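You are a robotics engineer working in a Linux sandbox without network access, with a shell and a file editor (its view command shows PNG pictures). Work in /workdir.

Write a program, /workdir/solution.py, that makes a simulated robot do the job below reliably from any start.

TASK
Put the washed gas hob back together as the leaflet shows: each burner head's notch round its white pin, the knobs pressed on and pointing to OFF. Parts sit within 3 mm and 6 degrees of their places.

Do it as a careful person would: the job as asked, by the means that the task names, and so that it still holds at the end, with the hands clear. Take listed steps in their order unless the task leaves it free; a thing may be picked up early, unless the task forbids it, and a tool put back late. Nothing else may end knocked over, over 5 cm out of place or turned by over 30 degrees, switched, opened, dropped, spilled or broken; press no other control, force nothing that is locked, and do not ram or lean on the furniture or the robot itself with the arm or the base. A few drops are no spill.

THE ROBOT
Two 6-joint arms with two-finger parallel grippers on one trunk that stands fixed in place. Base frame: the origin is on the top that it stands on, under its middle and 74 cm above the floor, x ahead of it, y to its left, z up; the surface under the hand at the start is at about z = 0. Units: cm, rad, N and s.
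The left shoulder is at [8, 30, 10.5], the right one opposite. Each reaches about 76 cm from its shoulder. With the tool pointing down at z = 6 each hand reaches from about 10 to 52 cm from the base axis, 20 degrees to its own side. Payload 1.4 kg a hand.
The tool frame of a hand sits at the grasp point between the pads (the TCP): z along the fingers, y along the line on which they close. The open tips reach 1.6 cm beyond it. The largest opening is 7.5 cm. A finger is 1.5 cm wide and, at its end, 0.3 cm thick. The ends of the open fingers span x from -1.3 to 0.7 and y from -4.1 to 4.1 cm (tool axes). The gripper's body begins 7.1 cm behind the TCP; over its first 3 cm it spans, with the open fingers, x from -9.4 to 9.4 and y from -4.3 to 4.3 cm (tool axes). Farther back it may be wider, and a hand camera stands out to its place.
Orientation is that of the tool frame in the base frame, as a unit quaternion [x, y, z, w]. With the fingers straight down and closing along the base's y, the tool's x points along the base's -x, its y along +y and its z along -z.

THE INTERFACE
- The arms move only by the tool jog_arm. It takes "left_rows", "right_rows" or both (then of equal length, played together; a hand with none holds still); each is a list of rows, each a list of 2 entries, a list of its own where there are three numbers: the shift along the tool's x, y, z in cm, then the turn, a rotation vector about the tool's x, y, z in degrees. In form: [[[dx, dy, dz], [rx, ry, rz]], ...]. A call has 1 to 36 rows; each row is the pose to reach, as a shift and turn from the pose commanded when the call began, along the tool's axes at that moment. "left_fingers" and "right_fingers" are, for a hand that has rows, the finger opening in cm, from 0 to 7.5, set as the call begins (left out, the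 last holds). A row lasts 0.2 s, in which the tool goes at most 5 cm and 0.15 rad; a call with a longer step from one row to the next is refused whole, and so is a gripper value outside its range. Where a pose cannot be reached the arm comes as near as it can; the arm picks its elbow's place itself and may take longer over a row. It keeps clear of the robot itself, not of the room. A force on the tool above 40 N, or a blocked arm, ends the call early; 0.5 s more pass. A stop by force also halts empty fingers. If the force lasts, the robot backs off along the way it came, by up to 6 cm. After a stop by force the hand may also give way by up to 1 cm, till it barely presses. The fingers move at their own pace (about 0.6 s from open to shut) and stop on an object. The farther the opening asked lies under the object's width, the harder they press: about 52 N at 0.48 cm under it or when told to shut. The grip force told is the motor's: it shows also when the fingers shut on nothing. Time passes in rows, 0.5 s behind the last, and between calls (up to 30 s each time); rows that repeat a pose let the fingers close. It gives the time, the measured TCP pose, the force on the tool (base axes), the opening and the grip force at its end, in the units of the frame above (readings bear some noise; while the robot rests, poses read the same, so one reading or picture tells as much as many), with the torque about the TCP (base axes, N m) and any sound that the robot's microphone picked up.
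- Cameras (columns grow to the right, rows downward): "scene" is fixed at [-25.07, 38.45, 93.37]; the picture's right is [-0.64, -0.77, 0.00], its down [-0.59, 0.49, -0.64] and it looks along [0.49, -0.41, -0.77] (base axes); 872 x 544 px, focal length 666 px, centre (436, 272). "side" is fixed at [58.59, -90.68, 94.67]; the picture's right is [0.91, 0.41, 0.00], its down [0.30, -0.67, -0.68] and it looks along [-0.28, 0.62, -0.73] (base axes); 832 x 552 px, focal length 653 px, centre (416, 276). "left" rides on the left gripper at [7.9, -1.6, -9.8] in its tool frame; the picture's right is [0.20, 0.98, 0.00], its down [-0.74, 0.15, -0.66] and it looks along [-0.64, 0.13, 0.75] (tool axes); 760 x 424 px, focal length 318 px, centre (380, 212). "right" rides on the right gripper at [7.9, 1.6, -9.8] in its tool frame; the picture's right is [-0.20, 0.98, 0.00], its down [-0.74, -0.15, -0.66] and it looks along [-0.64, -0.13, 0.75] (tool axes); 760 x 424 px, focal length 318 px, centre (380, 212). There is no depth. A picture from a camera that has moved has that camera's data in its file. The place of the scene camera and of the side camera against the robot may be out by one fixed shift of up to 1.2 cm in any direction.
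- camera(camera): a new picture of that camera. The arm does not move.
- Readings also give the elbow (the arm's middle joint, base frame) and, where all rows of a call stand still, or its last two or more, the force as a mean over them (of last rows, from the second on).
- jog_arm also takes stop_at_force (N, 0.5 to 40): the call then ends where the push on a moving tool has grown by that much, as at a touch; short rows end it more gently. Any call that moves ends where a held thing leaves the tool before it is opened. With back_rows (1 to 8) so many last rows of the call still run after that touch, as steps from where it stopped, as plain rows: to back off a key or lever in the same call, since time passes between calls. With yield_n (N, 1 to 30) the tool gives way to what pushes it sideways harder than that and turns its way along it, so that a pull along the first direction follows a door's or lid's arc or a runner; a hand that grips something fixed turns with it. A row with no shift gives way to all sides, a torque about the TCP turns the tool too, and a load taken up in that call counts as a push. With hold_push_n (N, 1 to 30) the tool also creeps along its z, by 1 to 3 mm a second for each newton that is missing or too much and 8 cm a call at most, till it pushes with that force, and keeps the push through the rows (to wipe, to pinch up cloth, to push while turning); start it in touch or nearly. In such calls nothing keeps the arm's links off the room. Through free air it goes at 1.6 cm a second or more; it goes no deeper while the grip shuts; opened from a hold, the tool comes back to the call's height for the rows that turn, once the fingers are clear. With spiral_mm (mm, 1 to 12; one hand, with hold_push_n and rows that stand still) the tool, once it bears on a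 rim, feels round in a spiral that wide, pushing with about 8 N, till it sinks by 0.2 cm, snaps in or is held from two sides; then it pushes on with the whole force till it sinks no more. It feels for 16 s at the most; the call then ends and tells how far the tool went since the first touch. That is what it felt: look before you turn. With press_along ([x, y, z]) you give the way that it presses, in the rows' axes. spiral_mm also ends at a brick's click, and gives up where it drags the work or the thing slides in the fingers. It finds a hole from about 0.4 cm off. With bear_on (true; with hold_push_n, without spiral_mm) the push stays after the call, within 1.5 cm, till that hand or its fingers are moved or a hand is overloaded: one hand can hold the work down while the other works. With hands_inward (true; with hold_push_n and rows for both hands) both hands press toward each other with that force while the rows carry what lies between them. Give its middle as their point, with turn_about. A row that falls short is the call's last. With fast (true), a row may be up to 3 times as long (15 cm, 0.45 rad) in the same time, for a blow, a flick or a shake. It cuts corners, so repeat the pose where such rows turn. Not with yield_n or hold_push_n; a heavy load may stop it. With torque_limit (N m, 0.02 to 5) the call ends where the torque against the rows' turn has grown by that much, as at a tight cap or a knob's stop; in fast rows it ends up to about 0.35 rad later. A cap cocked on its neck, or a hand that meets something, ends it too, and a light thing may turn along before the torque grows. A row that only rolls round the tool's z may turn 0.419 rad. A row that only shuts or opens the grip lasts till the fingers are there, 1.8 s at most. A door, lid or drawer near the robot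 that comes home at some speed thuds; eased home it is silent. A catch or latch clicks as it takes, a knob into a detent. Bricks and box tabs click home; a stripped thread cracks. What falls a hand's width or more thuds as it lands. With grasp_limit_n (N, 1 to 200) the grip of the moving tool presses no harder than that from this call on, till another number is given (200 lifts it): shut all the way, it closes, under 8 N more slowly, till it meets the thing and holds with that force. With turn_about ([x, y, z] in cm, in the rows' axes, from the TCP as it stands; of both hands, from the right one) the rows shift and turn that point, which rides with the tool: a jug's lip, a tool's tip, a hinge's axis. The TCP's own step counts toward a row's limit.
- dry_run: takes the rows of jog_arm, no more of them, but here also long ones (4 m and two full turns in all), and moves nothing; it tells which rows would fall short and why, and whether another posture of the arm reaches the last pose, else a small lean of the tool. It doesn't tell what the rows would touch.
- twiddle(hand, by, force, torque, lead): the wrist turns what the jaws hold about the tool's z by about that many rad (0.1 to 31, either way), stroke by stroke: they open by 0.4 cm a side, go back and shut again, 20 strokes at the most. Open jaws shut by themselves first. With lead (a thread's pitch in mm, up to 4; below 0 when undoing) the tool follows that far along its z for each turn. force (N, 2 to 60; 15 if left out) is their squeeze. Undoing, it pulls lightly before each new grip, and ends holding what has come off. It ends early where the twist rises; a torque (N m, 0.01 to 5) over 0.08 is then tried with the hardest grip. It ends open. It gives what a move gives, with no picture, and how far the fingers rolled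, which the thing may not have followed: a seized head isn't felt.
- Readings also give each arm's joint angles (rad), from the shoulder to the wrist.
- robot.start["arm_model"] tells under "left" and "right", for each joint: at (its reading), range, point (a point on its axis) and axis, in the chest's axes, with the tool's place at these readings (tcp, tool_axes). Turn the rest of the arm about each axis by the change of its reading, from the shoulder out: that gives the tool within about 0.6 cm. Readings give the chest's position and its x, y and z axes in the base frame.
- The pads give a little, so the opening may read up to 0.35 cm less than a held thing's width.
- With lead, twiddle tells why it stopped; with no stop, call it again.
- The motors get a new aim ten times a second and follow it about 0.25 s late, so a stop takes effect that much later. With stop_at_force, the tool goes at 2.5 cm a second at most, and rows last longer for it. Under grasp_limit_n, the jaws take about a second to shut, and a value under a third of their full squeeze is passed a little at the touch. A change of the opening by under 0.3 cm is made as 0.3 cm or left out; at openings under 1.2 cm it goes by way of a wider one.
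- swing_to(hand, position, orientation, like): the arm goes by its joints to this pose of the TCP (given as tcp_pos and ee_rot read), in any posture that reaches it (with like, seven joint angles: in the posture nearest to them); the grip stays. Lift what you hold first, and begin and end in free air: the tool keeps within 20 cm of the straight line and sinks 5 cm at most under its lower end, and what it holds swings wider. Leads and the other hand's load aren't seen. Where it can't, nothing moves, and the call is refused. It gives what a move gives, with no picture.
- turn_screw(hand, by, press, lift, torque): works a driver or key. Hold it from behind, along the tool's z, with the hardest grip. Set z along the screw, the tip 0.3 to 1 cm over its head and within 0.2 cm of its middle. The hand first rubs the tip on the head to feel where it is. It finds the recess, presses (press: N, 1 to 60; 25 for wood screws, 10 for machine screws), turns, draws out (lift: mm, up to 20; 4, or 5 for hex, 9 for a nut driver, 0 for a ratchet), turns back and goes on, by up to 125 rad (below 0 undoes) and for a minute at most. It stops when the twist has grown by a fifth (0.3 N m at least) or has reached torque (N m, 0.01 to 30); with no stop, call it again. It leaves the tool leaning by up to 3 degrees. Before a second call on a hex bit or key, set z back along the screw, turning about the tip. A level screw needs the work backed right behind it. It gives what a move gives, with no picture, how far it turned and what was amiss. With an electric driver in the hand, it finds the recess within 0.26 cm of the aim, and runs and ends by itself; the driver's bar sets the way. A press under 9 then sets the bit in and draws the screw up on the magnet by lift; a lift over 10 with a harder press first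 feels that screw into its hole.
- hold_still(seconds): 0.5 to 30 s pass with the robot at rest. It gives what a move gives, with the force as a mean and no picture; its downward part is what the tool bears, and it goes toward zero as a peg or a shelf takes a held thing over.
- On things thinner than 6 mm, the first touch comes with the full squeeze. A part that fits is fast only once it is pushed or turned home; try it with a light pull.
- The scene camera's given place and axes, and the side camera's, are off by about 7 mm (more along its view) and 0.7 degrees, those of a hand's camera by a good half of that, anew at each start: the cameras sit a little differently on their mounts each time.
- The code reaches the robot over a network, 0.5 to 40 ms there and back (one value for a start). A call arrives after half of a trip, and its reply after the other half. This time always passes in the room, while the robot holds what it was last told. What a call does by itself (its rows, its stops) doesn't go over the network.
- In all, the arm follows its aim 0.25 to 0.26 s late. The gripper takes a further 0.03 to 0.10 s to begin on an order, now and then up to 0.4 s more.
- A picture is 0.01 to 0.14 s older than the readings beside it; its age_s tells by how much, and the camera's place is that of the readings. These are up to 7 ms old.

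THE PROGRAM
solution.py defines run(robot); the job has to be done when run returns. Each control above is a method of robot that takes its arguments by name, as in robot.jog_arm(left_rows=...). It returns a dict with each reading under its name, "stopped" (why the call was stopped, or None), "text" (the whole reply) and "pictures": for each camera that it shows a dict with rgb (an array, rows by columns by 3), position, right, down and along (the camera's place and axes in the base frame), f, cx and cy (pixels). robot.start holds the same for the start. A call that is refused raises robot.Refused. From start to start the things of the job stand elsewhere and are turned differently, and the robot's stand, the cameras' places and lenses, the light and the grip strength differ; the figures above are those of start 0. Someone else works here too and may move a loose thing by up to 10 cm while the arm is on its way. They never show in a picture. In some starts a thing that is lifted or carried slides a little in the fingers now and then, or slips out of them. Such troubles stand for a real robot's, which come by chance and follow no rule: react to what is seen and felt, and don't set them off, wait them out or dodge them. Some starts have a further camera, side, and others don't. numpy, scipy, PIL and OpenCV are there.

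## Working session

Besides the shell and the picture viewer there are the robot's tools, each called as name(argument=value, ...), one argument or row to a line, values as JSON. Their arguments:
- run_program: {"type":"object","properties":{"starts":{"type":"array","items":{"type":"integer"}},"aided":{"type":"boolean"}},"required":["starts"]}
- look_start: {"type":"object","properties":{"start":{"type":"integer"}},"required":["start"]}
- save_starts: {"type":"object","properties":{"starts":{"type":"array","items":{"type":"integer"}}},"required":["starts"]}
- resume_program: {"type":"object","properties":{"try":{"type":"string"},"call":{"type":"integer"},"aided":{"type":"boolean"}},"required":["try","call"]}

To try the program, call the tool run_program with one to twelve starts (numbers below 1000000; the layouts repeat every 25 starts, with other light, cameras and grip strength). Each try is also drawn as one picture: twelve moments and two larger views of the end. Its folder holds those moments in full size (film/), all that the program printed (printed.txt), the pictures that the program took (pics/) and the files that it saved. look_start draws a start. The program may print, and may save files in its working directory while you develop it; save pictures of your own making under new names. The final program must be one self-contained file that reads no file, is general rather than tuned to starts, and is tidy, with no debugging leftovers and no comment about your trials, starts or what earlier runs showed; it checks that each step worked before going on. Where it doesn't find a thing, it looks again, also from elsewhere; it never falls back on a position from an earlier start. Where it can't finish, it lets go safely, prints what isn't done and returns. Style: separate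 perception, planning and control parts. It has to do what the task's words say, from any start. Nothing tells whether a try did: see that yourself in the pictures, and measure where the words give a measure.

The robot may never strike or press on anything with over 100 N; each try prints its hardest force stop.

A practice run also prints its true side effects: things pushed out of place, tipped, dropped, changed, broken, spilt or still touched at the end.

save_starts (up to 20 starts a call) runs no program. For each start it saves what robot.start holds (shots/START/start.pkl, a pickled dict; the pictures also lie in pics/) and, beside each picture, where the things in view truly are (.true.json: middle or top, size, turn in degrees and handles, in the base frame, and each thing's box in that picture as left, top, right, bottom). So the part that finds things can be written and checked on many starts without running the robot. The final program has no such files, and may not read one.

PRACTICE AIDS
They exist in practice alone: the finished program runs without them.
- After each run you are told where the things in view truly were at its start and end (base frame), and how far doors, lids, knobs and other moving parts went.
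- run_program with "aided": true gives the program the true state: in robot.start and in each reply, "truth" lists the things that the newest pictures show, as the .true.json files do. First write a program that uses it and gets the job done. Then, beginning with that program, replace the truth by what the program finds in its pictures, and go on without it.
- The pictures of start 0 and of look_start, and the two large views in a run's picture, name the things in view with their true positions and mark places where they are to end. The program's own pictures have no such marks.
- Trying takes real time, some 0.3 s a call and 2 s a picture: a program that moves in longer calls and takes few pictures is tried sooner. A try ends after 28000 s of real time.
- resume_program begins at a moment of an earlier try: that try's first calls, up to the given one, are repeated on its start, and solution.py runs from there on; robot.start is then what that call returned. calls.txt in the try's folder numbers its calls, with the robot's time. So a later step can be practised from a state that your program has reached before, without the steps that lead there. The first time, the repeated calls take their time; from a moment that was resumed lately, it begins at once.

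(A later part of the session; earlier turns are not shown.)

```bash
cd /workdir; cat dev/p2_models.py dev/p3_fit.py dev/p4_kin.py
```

```text
# ======================================================================================
# What the things look like
# ======================================================================================
# The hob's frame lies in the middle of its top, x towards the back (where OFF is), y to the left.
# A part's frame lies under its middle; x is a head's notch, a knob's mark or a support's prong.

HOB_TOP = 5.0
HOB_HALF = (12.3, 18.7)
BURNERS = {"large": (3.78, 9.52), "small": (3.78, -9.52)}
SPINDLES = [(-8.54, 6.01), (-8.54, -6.01)]
DOTS = [(x + dx, y + dy, r) for x, y in SPINDLES for dx, dy, r in ((0, 3.0, 0.42), (-2.17, 1.925, 0.23))]
FLANGE = 3.15
CUP_TOP = 2.3
SPINDLE_TOP = 1.4
HEAD_BOTTOM, HEAD_TOP = 1.15, 2.56
CAP_BOTTOM, CAP_RIM = 0.6, 1.25
KNOB_BASE, KNOB_TOP = 1.3, 2.92
FINGER_TIP = 1.27
FINGER_LEVELS = [(FINGER_TIP, -0.52, 0.66, 0, 0.26), (-1.425, -2.62, 0.68, 0, 0.745), (-5.3, -6.49, 0.7, 0.36, 2.353)]


def hob_shape():
    shape, (hx, hy) = Shape(), HOB_HALF
    shape.solids.append(Block.box((0.1 - hx, hx - 0.1), (0.1 - hy, hy - 0.1), (-HOB_TOP, 0)))
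    for s in (1, -1):
        shape.line((s * hx, 0.5 - hy, -0.05), (s * hx, hy - 0.5, -0.05), 36, tag="back" if s > 0 else "front")
        shape.line((0.5 - hx, s * hy, -0.05), (hx - 0.5, s * hy, -0.05), 24, tag="side")
    for at, outer, inner, pin in ((BURNERS["large"], 1.95, 1.41, 2.49), (BURNERS["small"], 1.345, 0.815, 1.88)):
        pin = (at[0] - pin, at[1])
        shape.solids += [Tube(FLANGE, 0, 0.28, at=at), Tube(FLANGE - 0.12, 0, 0.4, at=at),
                         Tube(outer, 0, CUP_TOP, inner, at), Tube(0.255, 0, 2.9, at=pin)]
        shape.circle(FLANGE, 0, 36, at, tag="flange")
        shape.circle(FLANGE - 0.12, 0.4, 36, at, tag="flange")
        shape.circle(outer, CUP_TOP, 28, at, tag="cup")
        shape.circle(inner, CUP_TOP, 28, at, bright=1, tag="cup")
        shape.limb(outer, 0.4, CUP_TOP, 5, at, tag="cup")
        shape.limb(0.255, 0.4, 2.8, 6, pin, tag="pin")
    for at in SPINDLES:
        shape.solids.append(Tube(0.28, 0, SPINDLE_TOP - 0.12, at=at))
        shape.limb(0.28, 0.1, SPINDLE_TOP - 0.2, 7, at, 1, "spindle")
        shape.circle(0.28, 0, 8, at, 1, "spindle")
    for x, y, radius in DOTS:
        shape.circle(radius, 0.01, 14, (x, y), 1, "dot")
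    return shape


def ring_shape():
    shape = Shape(dark=True)
    shape.solids += [Tube(5.9, 0, 1.78, 5.66), Tube(5.9, 0, 0.1, 3.16)]
    for radius, z, count in ((5.9, 0, 64), (5.9, 1.78, 64), (3.16, 0, 44), (3.16, 0.1, 44), (5.66, 1.78, 44)):
        shape.circle(radius, z, count)
    shape.limb(5.9, 0, 1.78, 3)
    return shape


def support_shape():
    shape = Shape(dark=True)
    inner, outer, post, tip, half, under, top = 6.12, 6.92, 6.24, 2.06, 0.365, 4.95, 5.98
    shape.solids.append(Tube(outer, 0, 0.98, inner))
    for radius in (inner, outer):
        for z in (0, 0.98):
            shape.circle(radius, z, 56)
    for k in range(4):
        T = flat(0, 0, 0, k * np.pi / 2)
        shape.solids += [Block.box((tip, 6.88), (-half, half), (under, top), T),
                         Block.box((post, 6.88), (-half, half), (0, top), T)]
        for y in (-half, half):
            for a, b, count in (((tip, top), (6.88, top), 7), ((tip, under), (post, under), 6),
                                ((tip, under), (tip, top), 1), ((6.88, 1), (6.88, top), 6),
                                ((post, 1), (post, under), 6)):
                shape.line((a[0], y, a[1]), (b[0], y, b[1]), count, tag="prong", T=T)
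        for x, z in ((tip, under), (tip, top), (6.88, top)):
            shape.line((x, -half, z), (x, half, z), 1, tag="prong", T=T)
    return shape


def knob_shape():
    shape = Shape(dark=True)
    length, half, mark = 1.6, 0.46, (0.15, 1.465, 0.185)
    shape.solids += [Tube(1.78, 0, 0.2), Tube(1.68, 0, KNOB_BASE),
                     Block.box((-length, length), (-half, half), (KNOB_BASE, KNOB_TOP))]
    shape.circle(1.78, 0, 40)
    shape.circle(1.68, KNOB_BASE, 40)
    shape.limb(1.75, 0.1, KNOB_BASE - 0.1, 4)
    z = KNOB_TOP + 0.01
    for s in (1, -1):
        shape.line((0.1 - length, s * half, KNOB_TOP), (length - 0.1, s * half, KNOB_TOP), 10)
        shape.line((s * length, 0.1 - half, KNOB_TOP), (s * length, half - 0.1, KNOB_TOP), 3)
        for t in (1, -1):
            shape.line((s * length, t * half, KNOB_BASE), (s * length, t * half, KNOB_TOP - 0.1), 4)
        shape.line((mark[0], s * mark[2], z), (mark[1], s * mark[2], z), 6, (0, -s, 0), "mark")
        shape.line((mark[s < 0], -mark[2], z), (mark[s < 0], mark[2], z), 2, (s, 0, 0), "mark")
    return shape


def cap_shape(radius, spigot):
    shape = Shape(dark=True)
    shape.solids += [Tube(radius, CAP_BOTTOM, CAP_RIM), Tube(spigot, 0, CAP_BOTTOM)]
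    shape.circle(radius, CAP_BOTTOM, 56)
    shape.circle(radius, CAP_RIM, 56)
    shape.limb(radius, CAP_BOTTOM, CAP_RIM, 2)
    return shape


def head_shape(radius, recess, spigot, notch, first_slot):
    shape = Shape()
    shape.slots = np.linspace(first_slot, 2 * np.pi - first_slot, 19)
    shape.notch = notch
    shape.solids += [Tube(radius, HEAD_BOTTOM, HEAD_TOP, recess), Tube(radius, HEAD_BOTTOM, 1.76),
                     Tube(spigot, 0, HEAD_BOTTOM)]
    shape.circle(radius, HEAD_BOTTOM, 40, gap=notch)
    shape.limb(radius, HEAD_BOTTOM, HEAD_TOP, 4)
    shape.circle(recess, HEAD_TOP, 28, tag="recess")
    shape.circle(0.47, 1.77, 14, bright=1, tag="dot")
    for a in (shape.slots[1:] + shape.slots[:-1]) / 2:
        shape.line((radius, -0.15, HEAD_TOP), (radius, 0.15, HEAD_TOP), 2, T=flat(0, 0, 0, a))
    for s in (1, -1):
        for a in shape.slots:
            shape.line((radius - 0.33, s * 0.07, HEAD_TOP), (radius - 0.05, s * 0.07, HEAD_TOP), 1, (0, s, 0),
                       "slot", flat(0, 0, 0, a))
            shape.line((radius, s * 0.07, HEAD_TOP - 0.5), (radius, s * 0.07, HEAD_TOP - 0.1), 1, (0, s, 0),
                       "slot", flat(0, 0, 0, a))
        shape.line((radius - 0.85, 0, HEAD_TOP), (radius - 0.05, 0, HEAD_TOP), 4, tag="notch", T=flat(0, 0, 0, s * notch))
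    shape.line((radius - 0.89, -0.35, HEAD_TOP), (radius - 0.89, 0.35, HEAD_TOP), 4, tag="notch")
    return shape


def finger_shape(sign):
    """One finger of a shut gripper, in the tool's frame."""
    shape = Shape(dark=True)
    levels = [np.array([(x, sign * y, z) for x in (back, front) for y in (inner, outer)])
              for z, back, front, inner, outer in FINGER_LEVELS]
    for lower, upper in zip(levels, levels[1:]):
        shape.solids.append(Block(np.r_[lower, upper]))
        for a, b in zip(lower, upper):
            shape.line(a, b, 12)
    for i, j in ((0, 1), (2, 3), (0, 2), (1, 3)):
        shape.line(levels[0][i], levels[0][j], 2)
    shape.solids.append(Block.box((-8, 0.85), (sign * 0.2, sign * 2.5), (-9, -5.2)))
    return shape


def palm_shape():
    shape = Shape()
    shape.solids.append(Block.box((-9, 0.8), (-6.5, 6.5), (-12, -6.5)))
    return shape


class Kind:
    """A kind of part. `period` is the turn after which it is the same again (0 if it is round)."""

    def __init__(self, name, family, shape, radius, height, period, count):
        self.name, self.family, self.shape = name, family, shape
        self.radius, self.height, self.period, self.count = radius, height, period, count


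HOB, PALM, FINGERS = hob_shape(), palm_shape(), {sign: finger_shape(sign) for sign in (1, -1)}
RING = Kind("spill ring", "ring", ring_shape(), 5.9, 1.8, 0, 2)
SUPPORT = Kind("pan support", "support", support_shape(), 6.92, 6.1, np.pi / 2, 2)
KNOB = Kind("knob", "knob", knob_shape(), 1.78, KNOB_TOP, 2 * np.pi, 2)
HEADS = {"large": Kind("large burner head", "head", head_shape(2.91, 1.63, 1.35, rad(12), rad(29.4)), 2.91, 2.6, 2 * np.pi, 1),
         "small": Kind("small burner head", "head", head_shape(2.3, 1.02, 0.75, rad(16.5), rad(33.3)), 2.3, 2.6, 2 * np.pi, 1)}
CAPS = {"large": Kind("large burner cap", "cap", cap_shape(2.9, 1.5), 2.9, 1.5, 0, 1),
        "small": Kind("small burner cap", "cap", cap_shape(2.3, 0.9), 2.3, 1.5, 0, 1)}
KINDS = [RING, *HEADS.values(), *CAPS.values(), SUPPORT, KNOB]


# ======================================================================================
# Perception: fitting shapes to pictures
# ======================================================================================


class View:
    """One picture. Poses called `seen` are in its camera's frame (right, down, along)."""

    def __init__(self, picture):
        self.rgb = np.asarray(picture["rgb"], np.float32)
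        self.grey = 0.5 * (self.rgb[..., 1] + self.rgb[..., 2])
        self.f = float(picture["f"])
        self.centre = np.array([picture["cx"], picture["cy"]], float) - 0.5
        axes = np.c_[picture["right"], picture["down"], picture["along"]]
        self.told = pose(picture["position"], Rotation.from_matrix(axes).as_matrix())
        self.size = np.array(self.grey.shape[::-1])
        self.blockers = []

    def pixels(self, points):
        return self.f * points[..., :2] / np.maximum(points[..., 2:], 1e-3) + self.centre

    def rays(self, pixels):
        return np.c_[(pixels - self.centre) / self.f, np.ones(len(pixels))]

    def inside(self, pixels, margin=2):
        return np.all((pixels > margin) & (pixels < self.size - 1 - margin), axis=-1)

    def read(self, pixels, image=None):
        grid = np.asarray(pixels, np.float32).reshape(len(pixels), -1, 2)
        image = self.grey if image is None else image
        values = cv2.remap(image, grid, None, cv2.INTER_LINEAR, borderMode=cv2.BORDER_REPLICATE)
        return values.reshape(pixels.shape[:-1] + image.shape[2:])

    def in_sight(self, points, others=()):
        """Which of these points are in the picture and hidden by nothing that is known."""
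        clear = (points[:, 2] > 1) & self.inside(self.pixels(points))
        for shape, seen in list(self.blockers) + list(others):
            if clear.any():
                clear[clear] = shape.entry(seen, np.zeros(3), points[clear]) > 0.999
        return clear


class Edges:
    """The edge samples of a shape that a view should show."""

    def __init__(self, view, shape, seen, others=(), tags=None):
        rows = shape.edges(inv(seen)[:3, 3])
        index = np.arange(len(rows))
        if tags is not None:
            index = index[np.isin(rows[:, 9], [i for i, tag in enumerate(shape.tags) if tag in tags])]
        points = apply(seen, rows[index, :3])
        index = index[shape.entry(seen, np.zeros(3), points) > 0.999]
        self.view, self.shape = view, shape
        self._take(rows, index, seen)
        if shape.dark and len(index):
            covered = [np.isfinite(shape.entry(seen, np.zeros(3), view.rays(self.at + s * self.normal), 0.0))
                       for s in (-2.0, 2.0)]
            outline = self.sign == 0
            sign = np.where(outline, covered[0].astype(int) - covered[1], self.sign)
            rows[index, 6:9] = (sign * self.turned)[:, None] * np.cross(rows[index, 3:6], self.sight)
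            index = index[sign != 0]
            self._take(rows, index, seen)
        self.total = len(index)
        points = apply(seen, self.points)
        clear = view.in_sight(points, others)
        for s in (-2.5, 2.5):
            beside = view.rays(self.at + s * self.normal) * points[:, 2:]
            clear &= view.in_sight(beside, others)
        self._take(rows, index[clear], seen)

    def _take(self, rows, index, seen):
        self.index, self.points, self.tag = index, rows[index, :3], rows[index, 9].astype(int)
        tangents, bright = rows[index, 3:6], rows[index, 6:9]
        self.at = self.project(seen)
        along = unit(self.view.pixels(apply(seen, self.points + 0.01 * tangents)) - self.at)
        self.normal = np.c_[along[:, 1], -along[:, 0]]
        self.sight = unit(self.points - inv(seen)[:3, 3])

        def side(direction):
            moved = self.view.pixels(apply(seen, self.points + 0.01 * direction)) - self.at
            return np.sign((moved * self.normal).sum(1).round(6))

        self.sign, self.turned = side(bright), side(np.cross(tangents, self.sight))

    def project(self, seen):
        return self.view.pixels(apply(seen, self.points))

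    def measure(self, reach):
        """Finds for each sample the likeliest edge within `reach` pixels along its normal."""
        count = len(self.at)
        self.found, self.strength = self.at.copy(), np.zeros(count)
        if not count:
            return self
        steps = np.arange(-reach - 1.5, reach + 1.6, 0.5)
        tangent = np.c_[-self.normal[:, 1], self.normal[:, 0]]
        line = self.at[:, None] + steps[:, None] * self.normal[:, None]
        profile = sum(self.view.read(line + s * tangent[:, None]) for s in (-1.2, -0.4, 0.4, 1.2)) / 4
        low, high, steps = profile[:, :-4], profile[:, 4:], steps[2:-2]
        slope = (high - low + profile[:, 3:-1] - profile[:, 1:-3]) / 2
        level = (high + low).mean(1, keepdims=True) / 2 + 30
        slope = np.where(self.sign[:, None] == 0, np.abs(slope), slope * self.sign[:, None]) / level
        left, mid, right = slope[:, :-2], slope[:, 1:-1], slope[:, 2:]
        peak = (mid >= left) & (mid > right) & (mid > 0.02)
        merit = peak * np.sqrt(np.abs(mid)) * np.exp(-0.5 * (steps[1:-1] / reach) ** 2)
        row, best = np.arange(count), merit.argmax(1)
        a, b, c = left[row, best], mid[row, best], right[row, best]
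        offset = steps[1:-1][best] + 0.25 * np.clip((a - c) / (a - 2 * b + c - 1e-9), -1, 1)
        self.found = self.at + offset[:, None] * self.normal
        self.strength = peak[row, best] * np.clip(b / 0.12, 0, 1)
        return self

    def misfit(self, seen):
        return ((self.project(seen) - self.found) * self.normal).sum(1)

    def agreement(self, tolerance=1.0):
        """Per sample, from 0 to 1: how well an edge lies where it should."""
        error = ((self.at - self.found) * self.normal).sum(1)
        return self.strength * np.exp(-0.5 * (error / tolerance) ** 2)


class Target:
    """A shape in a view, whose pose there is a function of the unknowns of a fit."""

    def __init__(self, view, shape, seen, others=None, tags=None):
        self.view, self.shape, self.seen, self.tags = view, shape, seen, tags
        self.others = others or (lambda x: ())

    def edges(self, x):
        return Edges(self.view, self.shape, self.seen(x), self.others(x), self.tags)


class Fit:
    """Adjusts unknowns, each zero give or take its `spread`, till the targets' edges lie on the pictures'."""

    NOISE = 0.7

    def __init__(self, targets, spread, start=None, reaches=(6, 4, 3, 2, 2)):
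        prior = np.diag(1 / np.asarray(spread, float) ** 2)
        x = np.zeros(len(prior)) if start is None else np.array(start, float)
        info = prior
        for reach in reaches:
            edges = [target.edges(x).measure(reach) for target in targets]
            for scale in (reach / 2, reach / 3, reach / 4):
                info, pull = prior.copy(), prior @ x
                for target, e in zip(targets, edges):
                    error = e.misfit(target.seen(x))
                    slopes = np.array([e.misfit(target.seen(x + h)) - error for h in 1e-4 * np.eye(len(x))]) / 1e-4
                    weight = e.strength / (1 + (error / scale) ** 2) ** 2 / max(self.NOISE, reach / 3) ** 2
                    info += (slopes * weight) @ slopes.T
                    pull += (slopes * weight) @ error
                x = x - np.linalg.solve(info, pull)
        self.x, self.covariance = x, np.linalg.inv(info)
        self.edges = [target.edges(x).measure(2) for target in targets]
        agreement = np.concatenate([e.agreement() for e in self.edges])
        self.count = len(agreement)
        self.shown = self.count / max(1, sum(e.total for e in self.edges))
        self.score = agreement.sum() / (self.count + 3)


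def best_shift(edges, reach, slack=2.5):
    """The shift in the picture, of up to `reach` pixels, that lays the most samples on edges like theirs."""
    view, reach = edges.view, int(reach)
    smooth = cv2.GaussianBlur(view.grey, (0, 0), 1.0)
    level = cv2.blur(view.grey, (9, 9)) + 30
    gx, gy = (cv2.Sobel(smooth, cv2.CV_32F, *d, ksize=3) / (4 * level) for d in ((1, 0), (0, 1)))
    size = np.hypot(gx, gy) + 1e-6
    total = np.zeros((2 * reach + 1,) * 2, np.float32)
    heading = np.arctan2(edges.normal[:, 1], edges.normal[:, 0]) + np.pi * (edges.sign < 0)
    sector = np.round(heading / (np.pi / 8)).astype(int) % np.where(edges.sign == 0, 8, 16) + 16 * (edges.sign == 0)
    spot = cv2.getStructuringElement(cv2.MORPH_ELLIPSE, (2 * int(slack) + 1,) * 2)
    for k in np.unique(sector):
        facing = (gx * np.cos(k * np.pi / 8) + gy * np.sin(k * np.pi / 8)) / size
        facing = np.abs(facing) if k >= 16 else np.maximum(facing, 0)
        layer = cv2.dilate((facing ** 8 * np.minimum(size / 0.12, 1)).astype(np.float32), spot)
        layer = np.pad(cv2.GaussianBlur(layer, (0, 0), slack / 2), reach)
        for u, v in np.round(edges.at[sector == k]).astype(int):
            total += layer[v:v + 2 * reach + 1, u:u + 2 * reach + 1]
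    v, u = np.mgrid[-reach:reach + 1, -reach:reach + 1]
    total *= 1 - 0.15 * (u * u + v * v) / reach ** 2
    best = total.argmax()
    return np.array([u.flat[best], v.flat[best]], float)


# ======================================================================================
# The arms' kinematics
# ======================================================================================

DOWN = np.diag([-1.0, 1.0, -1.0])


def turns(axis, angles):
    """Rotation matrices about a coordinate axis, one for each angle."""
    angles = np.asarray(angles, float)
    i, j = (axis + 1) % 3, (axis + 2) % 3
    R = np.zeros(angles.shape + (3, 3))
    R[..., axis, axis] = 1
    R[..., i, i] = R[..., j, j] = np.cos(angles)
    R[..., j, i] = np.sin(angles)
    R[..., i, j] = -R[..., j, i]
    return R


def poses(positions, rotations):
    T = np.zeros(np.broadcast_shapes(positions.shape[:-1], rotations.shape[:-2]) + (4, 4))
    T[..., :3, :3], T[..., :3, 3], T[..., 3, 3] = rotations, positions, 1
    return T


def tool_axes(heading, lean):
    """The fingers point down and lean towards `heading`; the camera is on the other side."""
    return turns(2, heading) @ turns(1, -np.asarray(lean)) @ DOWN


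class Arm:
    """Joints, in this order: azimuth, shoulder, elbow, wrist pitch, wrist yaw, roll. All take arrays."""

    SHOULDER, UPPER, FORE, WRIST, HAND = (2.0, 0, 10.5), (0, 0, 26.4), (24.5, 0, 6.0), (7.4, 0, 0), (4.4, 0, 16.63)
    TOOL = np.array([[0.0, 0, 1], [0, 1, 0], [-1, 0, 0]])
    READINGS = [0, 1, 3, 4, 5, 6]
    ZERO = np.array([0, 0, np.pi / 2, 0, np.pi / 2, 0])

    def __init__(self, start, side):
        model = start["arm_model"][side]
        self.base = np.r_[np.add(model["point"][0], start["chest position"])[:2], 0]
        mirror = np.sign(model["axis"][0][2])
        self.signs = np.array([mirror, 1, 1, 1, -mirror, mirror])
        ends = (np.array(model["range"])[self.READINGS].T - self.ZERO) * self.signs
        self.low, self.high = ends.min(0), ends.max(0)

    def joints(self, reading):
        return (np.array(reading)[self.READINGS] - self.ZERO) * self.signs

    def reading(self, q):
        return np.insert(q * self.signs + self.ZERO, 2, 0.0)

    def chain(self, q):
        """The tool's pose, the joints' places from shoulder to wrist, and the axes of the wrist's link."""
        q = np.asarray(q, float)
        R = turns(2, q[..., 0])
        places = [self.base + R @ self.SHOULDER]
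        for i, link in ((1, self.UPPER), (2, self.FORE), (3, self.WRIST)):
            R = R @ turns(1, q[..., i])
            places.append(places[-1] + R @ link)
        axes = R @ turns(2, q[..., 4]) @ turns(0, q[..., 5]) @ self.TOOL
        return poses(places[-1] + axes @ self.HAND, axes), places, R

    def tool(self, q):
        return self.chain(q)[0]

    def solve(self, T):
        """The joints for tool poses, and by how many cm the arm could still stretch (below 0: out of reach)."""
        wrist = T[..., :3, 3] - T[..., :3, :3] @ self.HAND - self.base
        azimuth = np.arctan2(wrist[..., 1], wrist[..., 0])
        local = turns(2, -azimuth) @ T[..., :3, :3] @ self.TOOL.T
        pitch = np.arctan2(-local[..., 2, 0], local[..., 0, 0])
        pitch = wrap(pitch - np.pi / 2) + np.pi / 2
        yaw = np.arcsin(np.clip(local[..., 1, 0], -1, 1))
        roll = np.arctan2(-local[..., 1, 2], local[..., 1, 1])
        out = norm(wrist[..., :2]) - self.WRIST[0] * np.cos(pitch) - self.SHOULDER[0]
        up = wrist[..., 2] + self.WRIST[0] * np.sin(pitch) - self.SHOULDER[2]
        upper, fore, span = self.UPPER[2], np.hypot(self.FORE[0], self.FORE[2]), np.hypot(out, up)
        bend = np.arccos(np.clip((span ** 2 - upper ** 2 - fore ** 2) / (2 * upper * fore), -1, 1))
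        shoulder = np.arctan2(out, up) - np.arctan2(fore * np.sin(bend), upper + fore * np.cos(bend))
        elbow = bend - np.arctan2(self.FORE[0], self.FORE[2])
        q = np.stack([azimuth, shoulder, elbow, pitch - shoulder - elbow, yaw, roll], -1)
        return q, upper + fore - span

    def room(self, q):
        """How far the joints are from the nearest end of a range."""
        return np.minimum(q - self.low, self.high - q).min(-1)
```

```bash
cd /workdir; cat dev/dv.py dev/mont.py dev/tl2.py; cat solution.py; python3 - <<'E'
import pickle,collections
d=pickle.load(open('runs/005_start0/dry.pkl','rb'))
print(len(d))
c=collections.Counter()
import re
for q,t in d:
    c[re.sub(r'[-\d.]+','#',t)[:260]]+=1
for k,v in c.most_common(20): print(v,k)
E
```

```text
import json,pickle,glob,sys,os
from p1_geom import *
def loadpic(path):
    d=json.load(open(path.replace('.png','.json')))
    d={k:(np.array(v) if isinstance(v,list) else v) for k,v in d.items()}
    d['rgb']=cv2.imread(path)[...,::-1].copy(); return d
def crops(items,out='/tmp/a.png',cols=3):
    w=max(i.shape[1] for i in items);h=max(i.shape[0] for i in items)
    M=np.zeros((h*((len(items)+cols-1)//cols),w*cols,3),np.uint8)
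    for i,im in enumerate(items): M[(i//cols)*h:(i//cols)*h+im.shape[0],(i%cols)*w:(i%cols)*w+im.shape[1]]=im
    cv2.imwrite(out,M[...,::-1])
def zoom(rgb,u,v,r,k=4,gamma=1.0,rot=True):
    if rot: rgb=rgb[::-1,::-1]
    p=cv2.copyMakeBorder(np.ascontiguousarray(rgb),r,r,r,r,cv2.BORDER_CONSTANT)
    c=cv2.resize(p[v:v+2*r,u:u+2*r],None,fx=k,fy=k,interpolation=cv2.INTER_CUBIC)
    return (255*(c/255.)**gamma).astype(np.uint8)
def tool_of(r,s): return pose(r[s+'_tcp_pos'],Rotation.from_quat(r[s+'_ee_rot']).as_matrix())
np.set_printoptions(suppress=True,linewidth=200,precision=2)
def overlay(view,edges_list,k=2,found=False,gamma=0.7):
    im=cv2.resize((255*(view.rgb/255)**gamma).astype(np.uint8),None,fx=k,fy=k,interpolation=cv2.INTER_CUBIC)
    for e in edges_list:
        ag=e.agreement() if hasattr(e,'found') else np.ones(len(e.at))
        for p,a in zip(e.at,ag):
            cv2.circle(im,tuple(np.round(((p+.5)*k-.5)*8).astype(int)),8,(0,255,0) if a>0.4 else (255,0,0),-1,cv2.LINE_AA,3)
    return im
import sys
from PIL import Image, ImageDraw
def mont(files,out='/tmp/a.png',cols=2,scale=1.0,rot=True):
    ims=[]
    for f in files:
        im=Image.open(f).convert('RGB')
        if rot and ('left' in f.split('/')[-1] or 'right' in f.split('/')[-1]): im=im.rotate(180)
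        im=im.resize((int(im.width*scale),int(im.height*scale)),Image.LANCZOS)
        ImageDraw.Draw(im).text((4,4),f.split('/')[-1],fill=(255,0,255))
        ims.append(im)
    w=max(i.width for i in ims);h=max(i.height for i in ims)
    M=Image.new('RGB',(w*cols,h*((len(ims)+cols-1)//cols)))
    for i,im in enumerate(ims): M.paste(im,((i%cols)*w,(i//cols)*h))
    M.save(out)
if __name__=='__main__':
    mont(sys.argv[3:],cols=int(sys.argv[1]),scale=float(sys.argv[2]))
import json,glob,pickle,numpy as np
def things(s):
    out={}
    for f in sorted(glob.glob(f'/workdir/shots/{s}/pics/*.true.json')):
        for t in json.load(open(f))['things']:
            out[(t['name'],tuple(t['centre']))]=t
    return list(out.values())
if __name__=='__main__':
    for s in range(25):
        d=pickle.load(open(f'/workdir/shots/{s}/start.pkl','rb'))
        print('==',s,list(d['pictures']),d['left_tcp_pos'],d['right_tcp_pos'],d['chest position'],{c:(p['rgb'].shape[:2],p['f']) for c,p in d['pictures'].items()}, d['pictures']['scene']['position'])
        for t in sorted(things(s),key=lambda t:t['name']):
            print('   ',t['name'],t['centre'],t['size'],t['yaw'],t['tilt'],{k:v for k,v in t.items() if k not in('name','centre','size','yaw','tilt','foot_top_z','box')} or '')
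import numpy as np
import cv2
from scipy.spatial import ConvexHull
from scipy.spatial.transform import Rotation

# ======================================================================================
# Geometry: poses are 4x4 matrices, lengths are in cm
# ======================================================================================

UP = np.array([0.0, 0.0, 1.0])
rad = np.radians


def pose(position=(0, 0, 0), rotation=None):
    T = np.eye(4)
    T[:3, 3] = position
    if rotation is not None:
        T[:3, :3] = rotation
    return T


def turn(vector):
    return cv2.Rodrigues(np.asarray(vector, float))[0]


def turn_vector(R):
    return Rotation.from_matrix(R[:3, :3]).as_rotvec()


def flat(x, y, z=0.0, yaw=0.0):
    """An upright pose."""
    return pose((x, y, z), turn((0, 0, yaw)))


def inv(T):
    return pose(-T[:3, :3].T @ T[:3, 3], T[:3, :3].T)


def apply(T, points):
    return np.asarray(points, float) @ T[:3, :3].T + T[:3, 3]


def shifted(T, shift):
    return pose(T[:3, 3] + shift, T[:3, :3])


def yaw_of(T):
    return np.arctan2(T[1, 0] - T[0, 1], T[0, 0] + T[1, 1])


def tilt_of(T):
    return np.arccos(np.clip(T[2, 2], -1, 1))


def wrap(angle, period=2 * np.pi):
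    return (angle + period / 2) % period - period / 2


def norm(v):
    return np.linalg.norm(v, axis=-1)


def unit(v):
    return v / (norm(v)[..., None] + 1e-12)


def twist(T):
    return np.r_[T[:3, 3], turn_vector(T)]


def from_twist(v):
    return pose(v[:3], turn(v[3:]))


class Tube:
    """An upright cylinder, hollow if it has an inner radius."""

    def __init__(self, radius, z0, z1, inner=0.0, at=(0.0, 0.0)):
        self.radius, self.z0, self.z1, self.inner, self.at = radius, z0, z1, inner, np.array(at, float)

    def entry(self, origin, rays, shrink):
        """Ray parameter at which each ray enters the solid (inf where it misses)."""
        o, d = origin[:2] - self.at, rays[:, :2]
        a, b = (d * d).sum(1) + 1e-12, d @ o

        def span(r):
            square = b * b - a * (o @ o - r * r)
            root = np.sqrt(np.maximum(square, 0))
            return (-b - root) / a, (-b + root) / a, square > 0

        dz = np.where(np.abs(rays[:, 2]) < 1e-9, 1e-9, rays[:, 2])
        ta, tb = (self.z0 + shrink - origin[2]) / dz, (self.z1 - shrink - origin[2]) / dz
        near, far, hit = span(self.radius - shrink)
        near = np.maximum(np.maximum(near, np.minimum(ta, tb)), 0)
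        far = np.minimum(far, np.maximum(ta, tb))
        if self.inner:
            near_in, far_in, hit_in = span(self.inner + shrink)
            near = np.where(hit_in & (near >= near_in) & (near < far_in), far_in, near)
        return np.where(hit & (near < far), near, np.inf)


class Block:
    """The convex hull of some corners."""

    def __init__(self, corners):
        self.corners = np.asarray(corners, float)
        self.planes = np.unique(ConvexHull(self.corners).equations.round(5), axis=0)

    @classmethod
    def box(cls, xs, ys, zs, T=np.eye(4)):
        return cls(apply(T, [(x, y, z) for x in xs for y in ys for z in zs]))

    def entry(self, origin, rays, shrink):
        rate = rays @ self.planes[:, :3].T
        rate = np.where(np.abs(rate) < 1e-9, 1e-9, rate)
        t = -(self.planes[:, :3] @ origin + self.planes[:, 3] + shrink) / rate
        near = np.maximum(np.where(rate < 0, t, -np.inf).max(1), 0)
        far = np.where(rate > 0, t, np.inf).min(1)
        return np.where(near < far, near, np.inf)


class Shape:
    """A rigid thing: the solids it is made of and samples of the edges that show in a picture.

    Each sample has a point, a tangent, a direction towards its brighter side (or zero) and a tag.
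    """

    def __init__(self, dark=False):
        self.dark = dark
        self.solids, self.limbs, self.tags = [], [], []
        self.samples = np.zeros((0, 10))

    def _tag(self, tag):
        if tag not in self.tags:
            self.tags.append(tag)
        return self.tags.index(tag)

    def _add(self, points, tangents, bright, tag):
        rows = np.c_[points, tangents, bright, np.full(len(points), self._tag(tag))]
        self.samples = np.r_[self.samples, rows]

    def circle(self, radius, z, count, at=(0, 0), bright=0, tag="outline", gap=0.0):
        """bright: +1 if brighter outside, -1 if inside; gap: half the angle left out round +x."""
        a = gap + (np.arange(count) + 0.5) / count * 2 * (np.pi - gap)
        out = np.c_[np.cos(a), np.sin(a), 0 * a]
        self._add(radius * out + (*at, z), np.cross(UP, out), bright * out, tag)

    def line(self, a, b, count, bright=(0, 0, 0), tag="outline", T=np.eye(4)):
        a, b = apply(T, [a, b])
        s = (np.arange(count)[:, None] + 0.5) / count
        self._add(a + s * (b - a), np.tile(unit(b - a), (count, 1)), np.tile(T[:3, :3] @ bright, (count, 1)), tag)

    def limb(self, radius, z0, z1, count, at=(0, 0), bright=0, tag="outline"):
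        """The two lines along which an upright cylinder turns away from the viewer."""
        self.limbs.append((radius, z0, z1, count, np.array(at, float), bright, self._tag(tag)))

    def edges(self, eye):
        rows = [self.samples]
        for radius, z0, z1, count, at, bright, tag in self.limbs:
            d = eye[:2] - at
            z = z0 + (np.arange(count) + 0.5) / count * (z1 - z0)
            for sign in (-1, 1):
                a = np.arctan2(d[1], d[0]) + sign * np.arccos(min(1.0, radius / (norm(d) + 1e-9)))
                out = np.array([np.cos(a), np.sin(a), 0])
                row = np.tile(np.r_[at + radius * out[:2], 0, UP, bright * out, tag], (count, 1))
                row[:, 2] = z
                rows.append(row)
        return np.concatenate(rows)

    def entry(self, T, origin, rays, shrink=0.03):
        origin, rays = apply(inv(T), origin), rays @ T[:3, :3]
        return np.min([solid.entry(origin, rays, shrink) for solid in self.solids], axis=0)


# ======================================================================================
# The arms' kinematics
# ======================================================================================

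DOWN = np.diag([-1.0, 1.0, -1.0])


def turns(axis, angles):
    """Rotation matrices about a coordinate axis, one for each angle."""
    angles = np.asarray(angles, float)
    i, j = (axis + 1) % 3, (axis + 2) % 3
    R = np.zeros(angles.shape + (3, 3))
    R[..., axis, axis] = 1
    R[..., i, i] = R[..., j, j] = np.cos(angles)
    R[..., j, i] = np.sin(angles)
    R[..., i, j] = -R[..., j, i]
    return R


def poses(positions, rotations):
    T = np.zeros(np.broadcast_shapes(positions.shape[:-1], rotations.shape[:-2]) + (4, 4))
    T[..., :3, :3], T[..., :3, 3], T[..., 3, 3] = rotations, positions, 1
    return T


def tool_axes(heading, lean):
    """The fingers point down and lean towards `heading`; the camera is on the other side."""
    return turns(2, heading) @ turns(1, -np.asarray(lean)) @ DOWN


class Arm:
    """Joints, in this order: azimuth, shoulder, elbow, wrist pitch, wrist yaw, roll. All take arrays."""

    SHOULDER, UPPER, FORE, WRIST, HAND = (2.0, 0, 10.5), (0, 0, 26.4), (24.5, 0, 6.0), (7.4, 0, 0), (4.4, 0, 16.63)
    TOOL = np.array([[0.0, 0, 1], [0, 1, 0], [-1, 0, 0]])
    READINGS = [0, 1, 3, 4, 5, 6]
    ZERO = np.array([0, 0, np.pi / 2, 0, np.pi / 2, 0])

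    def __init__(self, start, side):
        model = start["arm_model"][side]
        self.base = np.r_[np.add(model["point"][0], start["chest position"])[:2], 0]
        mirror = np.sign(model["axis"][0][2])
        self.signs = np.array([mirror, 1, 1, 1, -mirror, mirror])
        ends = (np.array(model["range"])[self.READINGS].T - self.ZERO) * self.signs
        self.low, self.high = ends.min(0), ends.max(0)

    def joints(self, reading):
        return (np.array(reading)[self.READINGS] - self.ZERO) * self.signs

    def reading(self, q):
        return np.insert(q * self.signs + self.ZERO, 2, 0.0)

    def chain(self, q):
        """The tool's pose, the joints' places from shoulder to wrist, and the axes of the wrist's link."""
        q = np.asarray(q, float)
        R = turns(2, q[..., 0])
        places = [self.base + R @ self.SHOULDER]
        for i, link in ((1, self.UPPER), (2, self.FORE), (3, self.WRIST)):
            R = R @ turns(1, q[..., i])
            places.append(places[-1] + R @ link)
        axes = R @ turns(2, q[..., 4]) @ turns(0, q[..., 5]) @ self.TOOL
        return poses(places[-1] + axes @ self.HAND, axes), places, R

    def tool(self, q):
        return self.chain(q)[0]

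    def solve(self, T):
        """The joints for tool poses, and by how many cm the arm could still stretch (below 0: out of reach)."""
        wrist = T[..., :3, 3] - T[..., :3, :3] @ self.HAND - self.base
        azimuth = np.arctan2(wrist[..., 1], wrist[..., 0])
        local = turns(2, -azimuth) @ T[..., :3, :3] @ self.TOOL.T
        pitch = np.arctan2(-local[..., 2, 0], local[..., 0, 0])
        pitch = wrap(pitch - np.pi / 2) + np.pi / 2
        yaw = np.arcsin(np.clip(local[..., 1, 0], -1, 1))
        roll = np.arctan2(-local[..., 1, 2], local[..., 1, 1])
        out = norm(wrist[..., :2]) - self.WRIST[0] * np.cos(pitch) - self.SHOULDER[0]
        up = wrist[..., 2] + self.WRIST[0] * np.sin(pitch) - self.SHOULDER[2]
        upper, fore, span = self.UPPER[2], np.hypot(self.FORE[0], self.FORE[2]), np.hypot(out, up)
        bend = np.arccos(np.clip((span ** 2 - upper ** 2 - fore ** 2) / (2 * upper * fore), -1, 1))
        shoulder = np.arctan2(out, up) - np.arctan2(fore * np.sin(bend), upper + fore * np.cos(bend))
        elbow = bend - np.arctan2(self.FORE[0], self.FORE[2])
        q = np.stack([azimuth, shoulder, elbow, pitch - shoulder - elbow, yaw, roll], -1)
        return q, upper + fore - span

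    def room(self, q):
        """How far the joints are from the nearest end of a range."""
        return np.minimum(q - self.low, self.high - q).min(-1)


import pickle
def run(robot):
    arm=Arm(robot.start,'right'); rng=np.random.default_rng(0); out=[]
    T0=pose([36,-30,10],tool_axes(0,0.2))
    robot.swing_to(hand='right',position=T0[:3,3].tolist(),orientation=Rotation.from_matrix(T0[:3,:3]).as_quat().tolist())
    while len(out)<420:
        az=rng.uniform(-1.5,1.5) if len(out)<300 else rng.uniform(0.9,2.0); r=rng.uniform(8,26) if len(out)<300 else rng.uniform(14,36)
        T=pose(arm.base+[r*np.cos(az),r*np.sin(az),rng.uniform(2,14)],tool_axes(az+rng.uniform(-2.2,2.2),rng.uniform(-0.4,0.6)))
        q,sl=arm.solve(T)
        if sl<1 or arm.room(q)<0.05: continue
        qs=np.linspace(arm.solve(T0)[0],q,9)[1:]
        rows=[[(v:=twist(inv(T0)@t))[:3].tolist(),np.degrees(v[3:]).tolist()] for t in arm.tool(qs)]
        try:
            res=robot.dry_run(right_rows=rows); out.append((q,res['text']))
        except robot.Refused as e: out.append((q,'REFUSED '+str(e)))
    pickle.dump(out,open('dry.pkl','wb'))
420
319 every row is in reach
27 right hand would fall short: row # (row #: the arm would meet the robot's body; short by # cm and # rad; no clear posture reaches the last pose from here; it does with the tool turned by [#, #, #] rad about the base axes)
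19 right hand would fall short: row # (row #: the arm would meet the robot's body; short by # cm and # rad; no clear posture reaches the last pose from here)
17 right hand would fall short: row #, # (row #: the arm would meet the robot's body; short by # cm and # rad; no clear posture reaches the last pose from here)
13 right hand would fall short: row #, # (row #: the arm would meet the robot's body; short by # cm and # rad; no clear posture reaches the last pose from here; it does with the tool turned by [#, #, #] rad about the base axes)
8 right hand would fall short: row # (row #: joint # at its end (# is at the shoulder); short by # cm and # rad; another posture of the arm reaches the last pose)
7 right hand would fall short: row #, #, # (row #: the arm would meet the robot's body; short by # cm and # rad; no clear posture reaches the last pose from here)
3 right hand would fall short: row #, #, # (row #: the arm would meet the robot's body; short by # cm and # rad; no clear posture reaches the last pose from here; it does with the tool turned by [#, #, #] rad about the base axes)
2 right hand would fall short: row #, #, #, # (row #: the arm would meet the robot's body; short by # cm and # rad; no clear posture reaches the last pose from here)
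1 right hand would fall short: row #, # (row #: joint # at its end (# is at the shoulder); short by # cm and # rad; another posture of the arm reaches the last pose)
1 right hand would fall short: row # (row #: joint # at its end (# is at the shoulder); short by # cm and # rad; no clear posture reaches the last pose from here; it does with the tool turned by [#, #, #] rad about the base axes)
1 right hand would fall short: row #, # (row #: joint # at its end (# is at the shoulder); short by # cm and # rad; no clear posture reaches the last pose from here)
1 right hand would fall short: row #, # (row #: the arm would meet the robot's body; short by # cm and # rad; another posture of the arm reaches the last pose)
1 right hand would fall short: row # (row #: the arm would meet the robot's body; short by # cm and # rad; another posture of the arm reaches the last pose)
```

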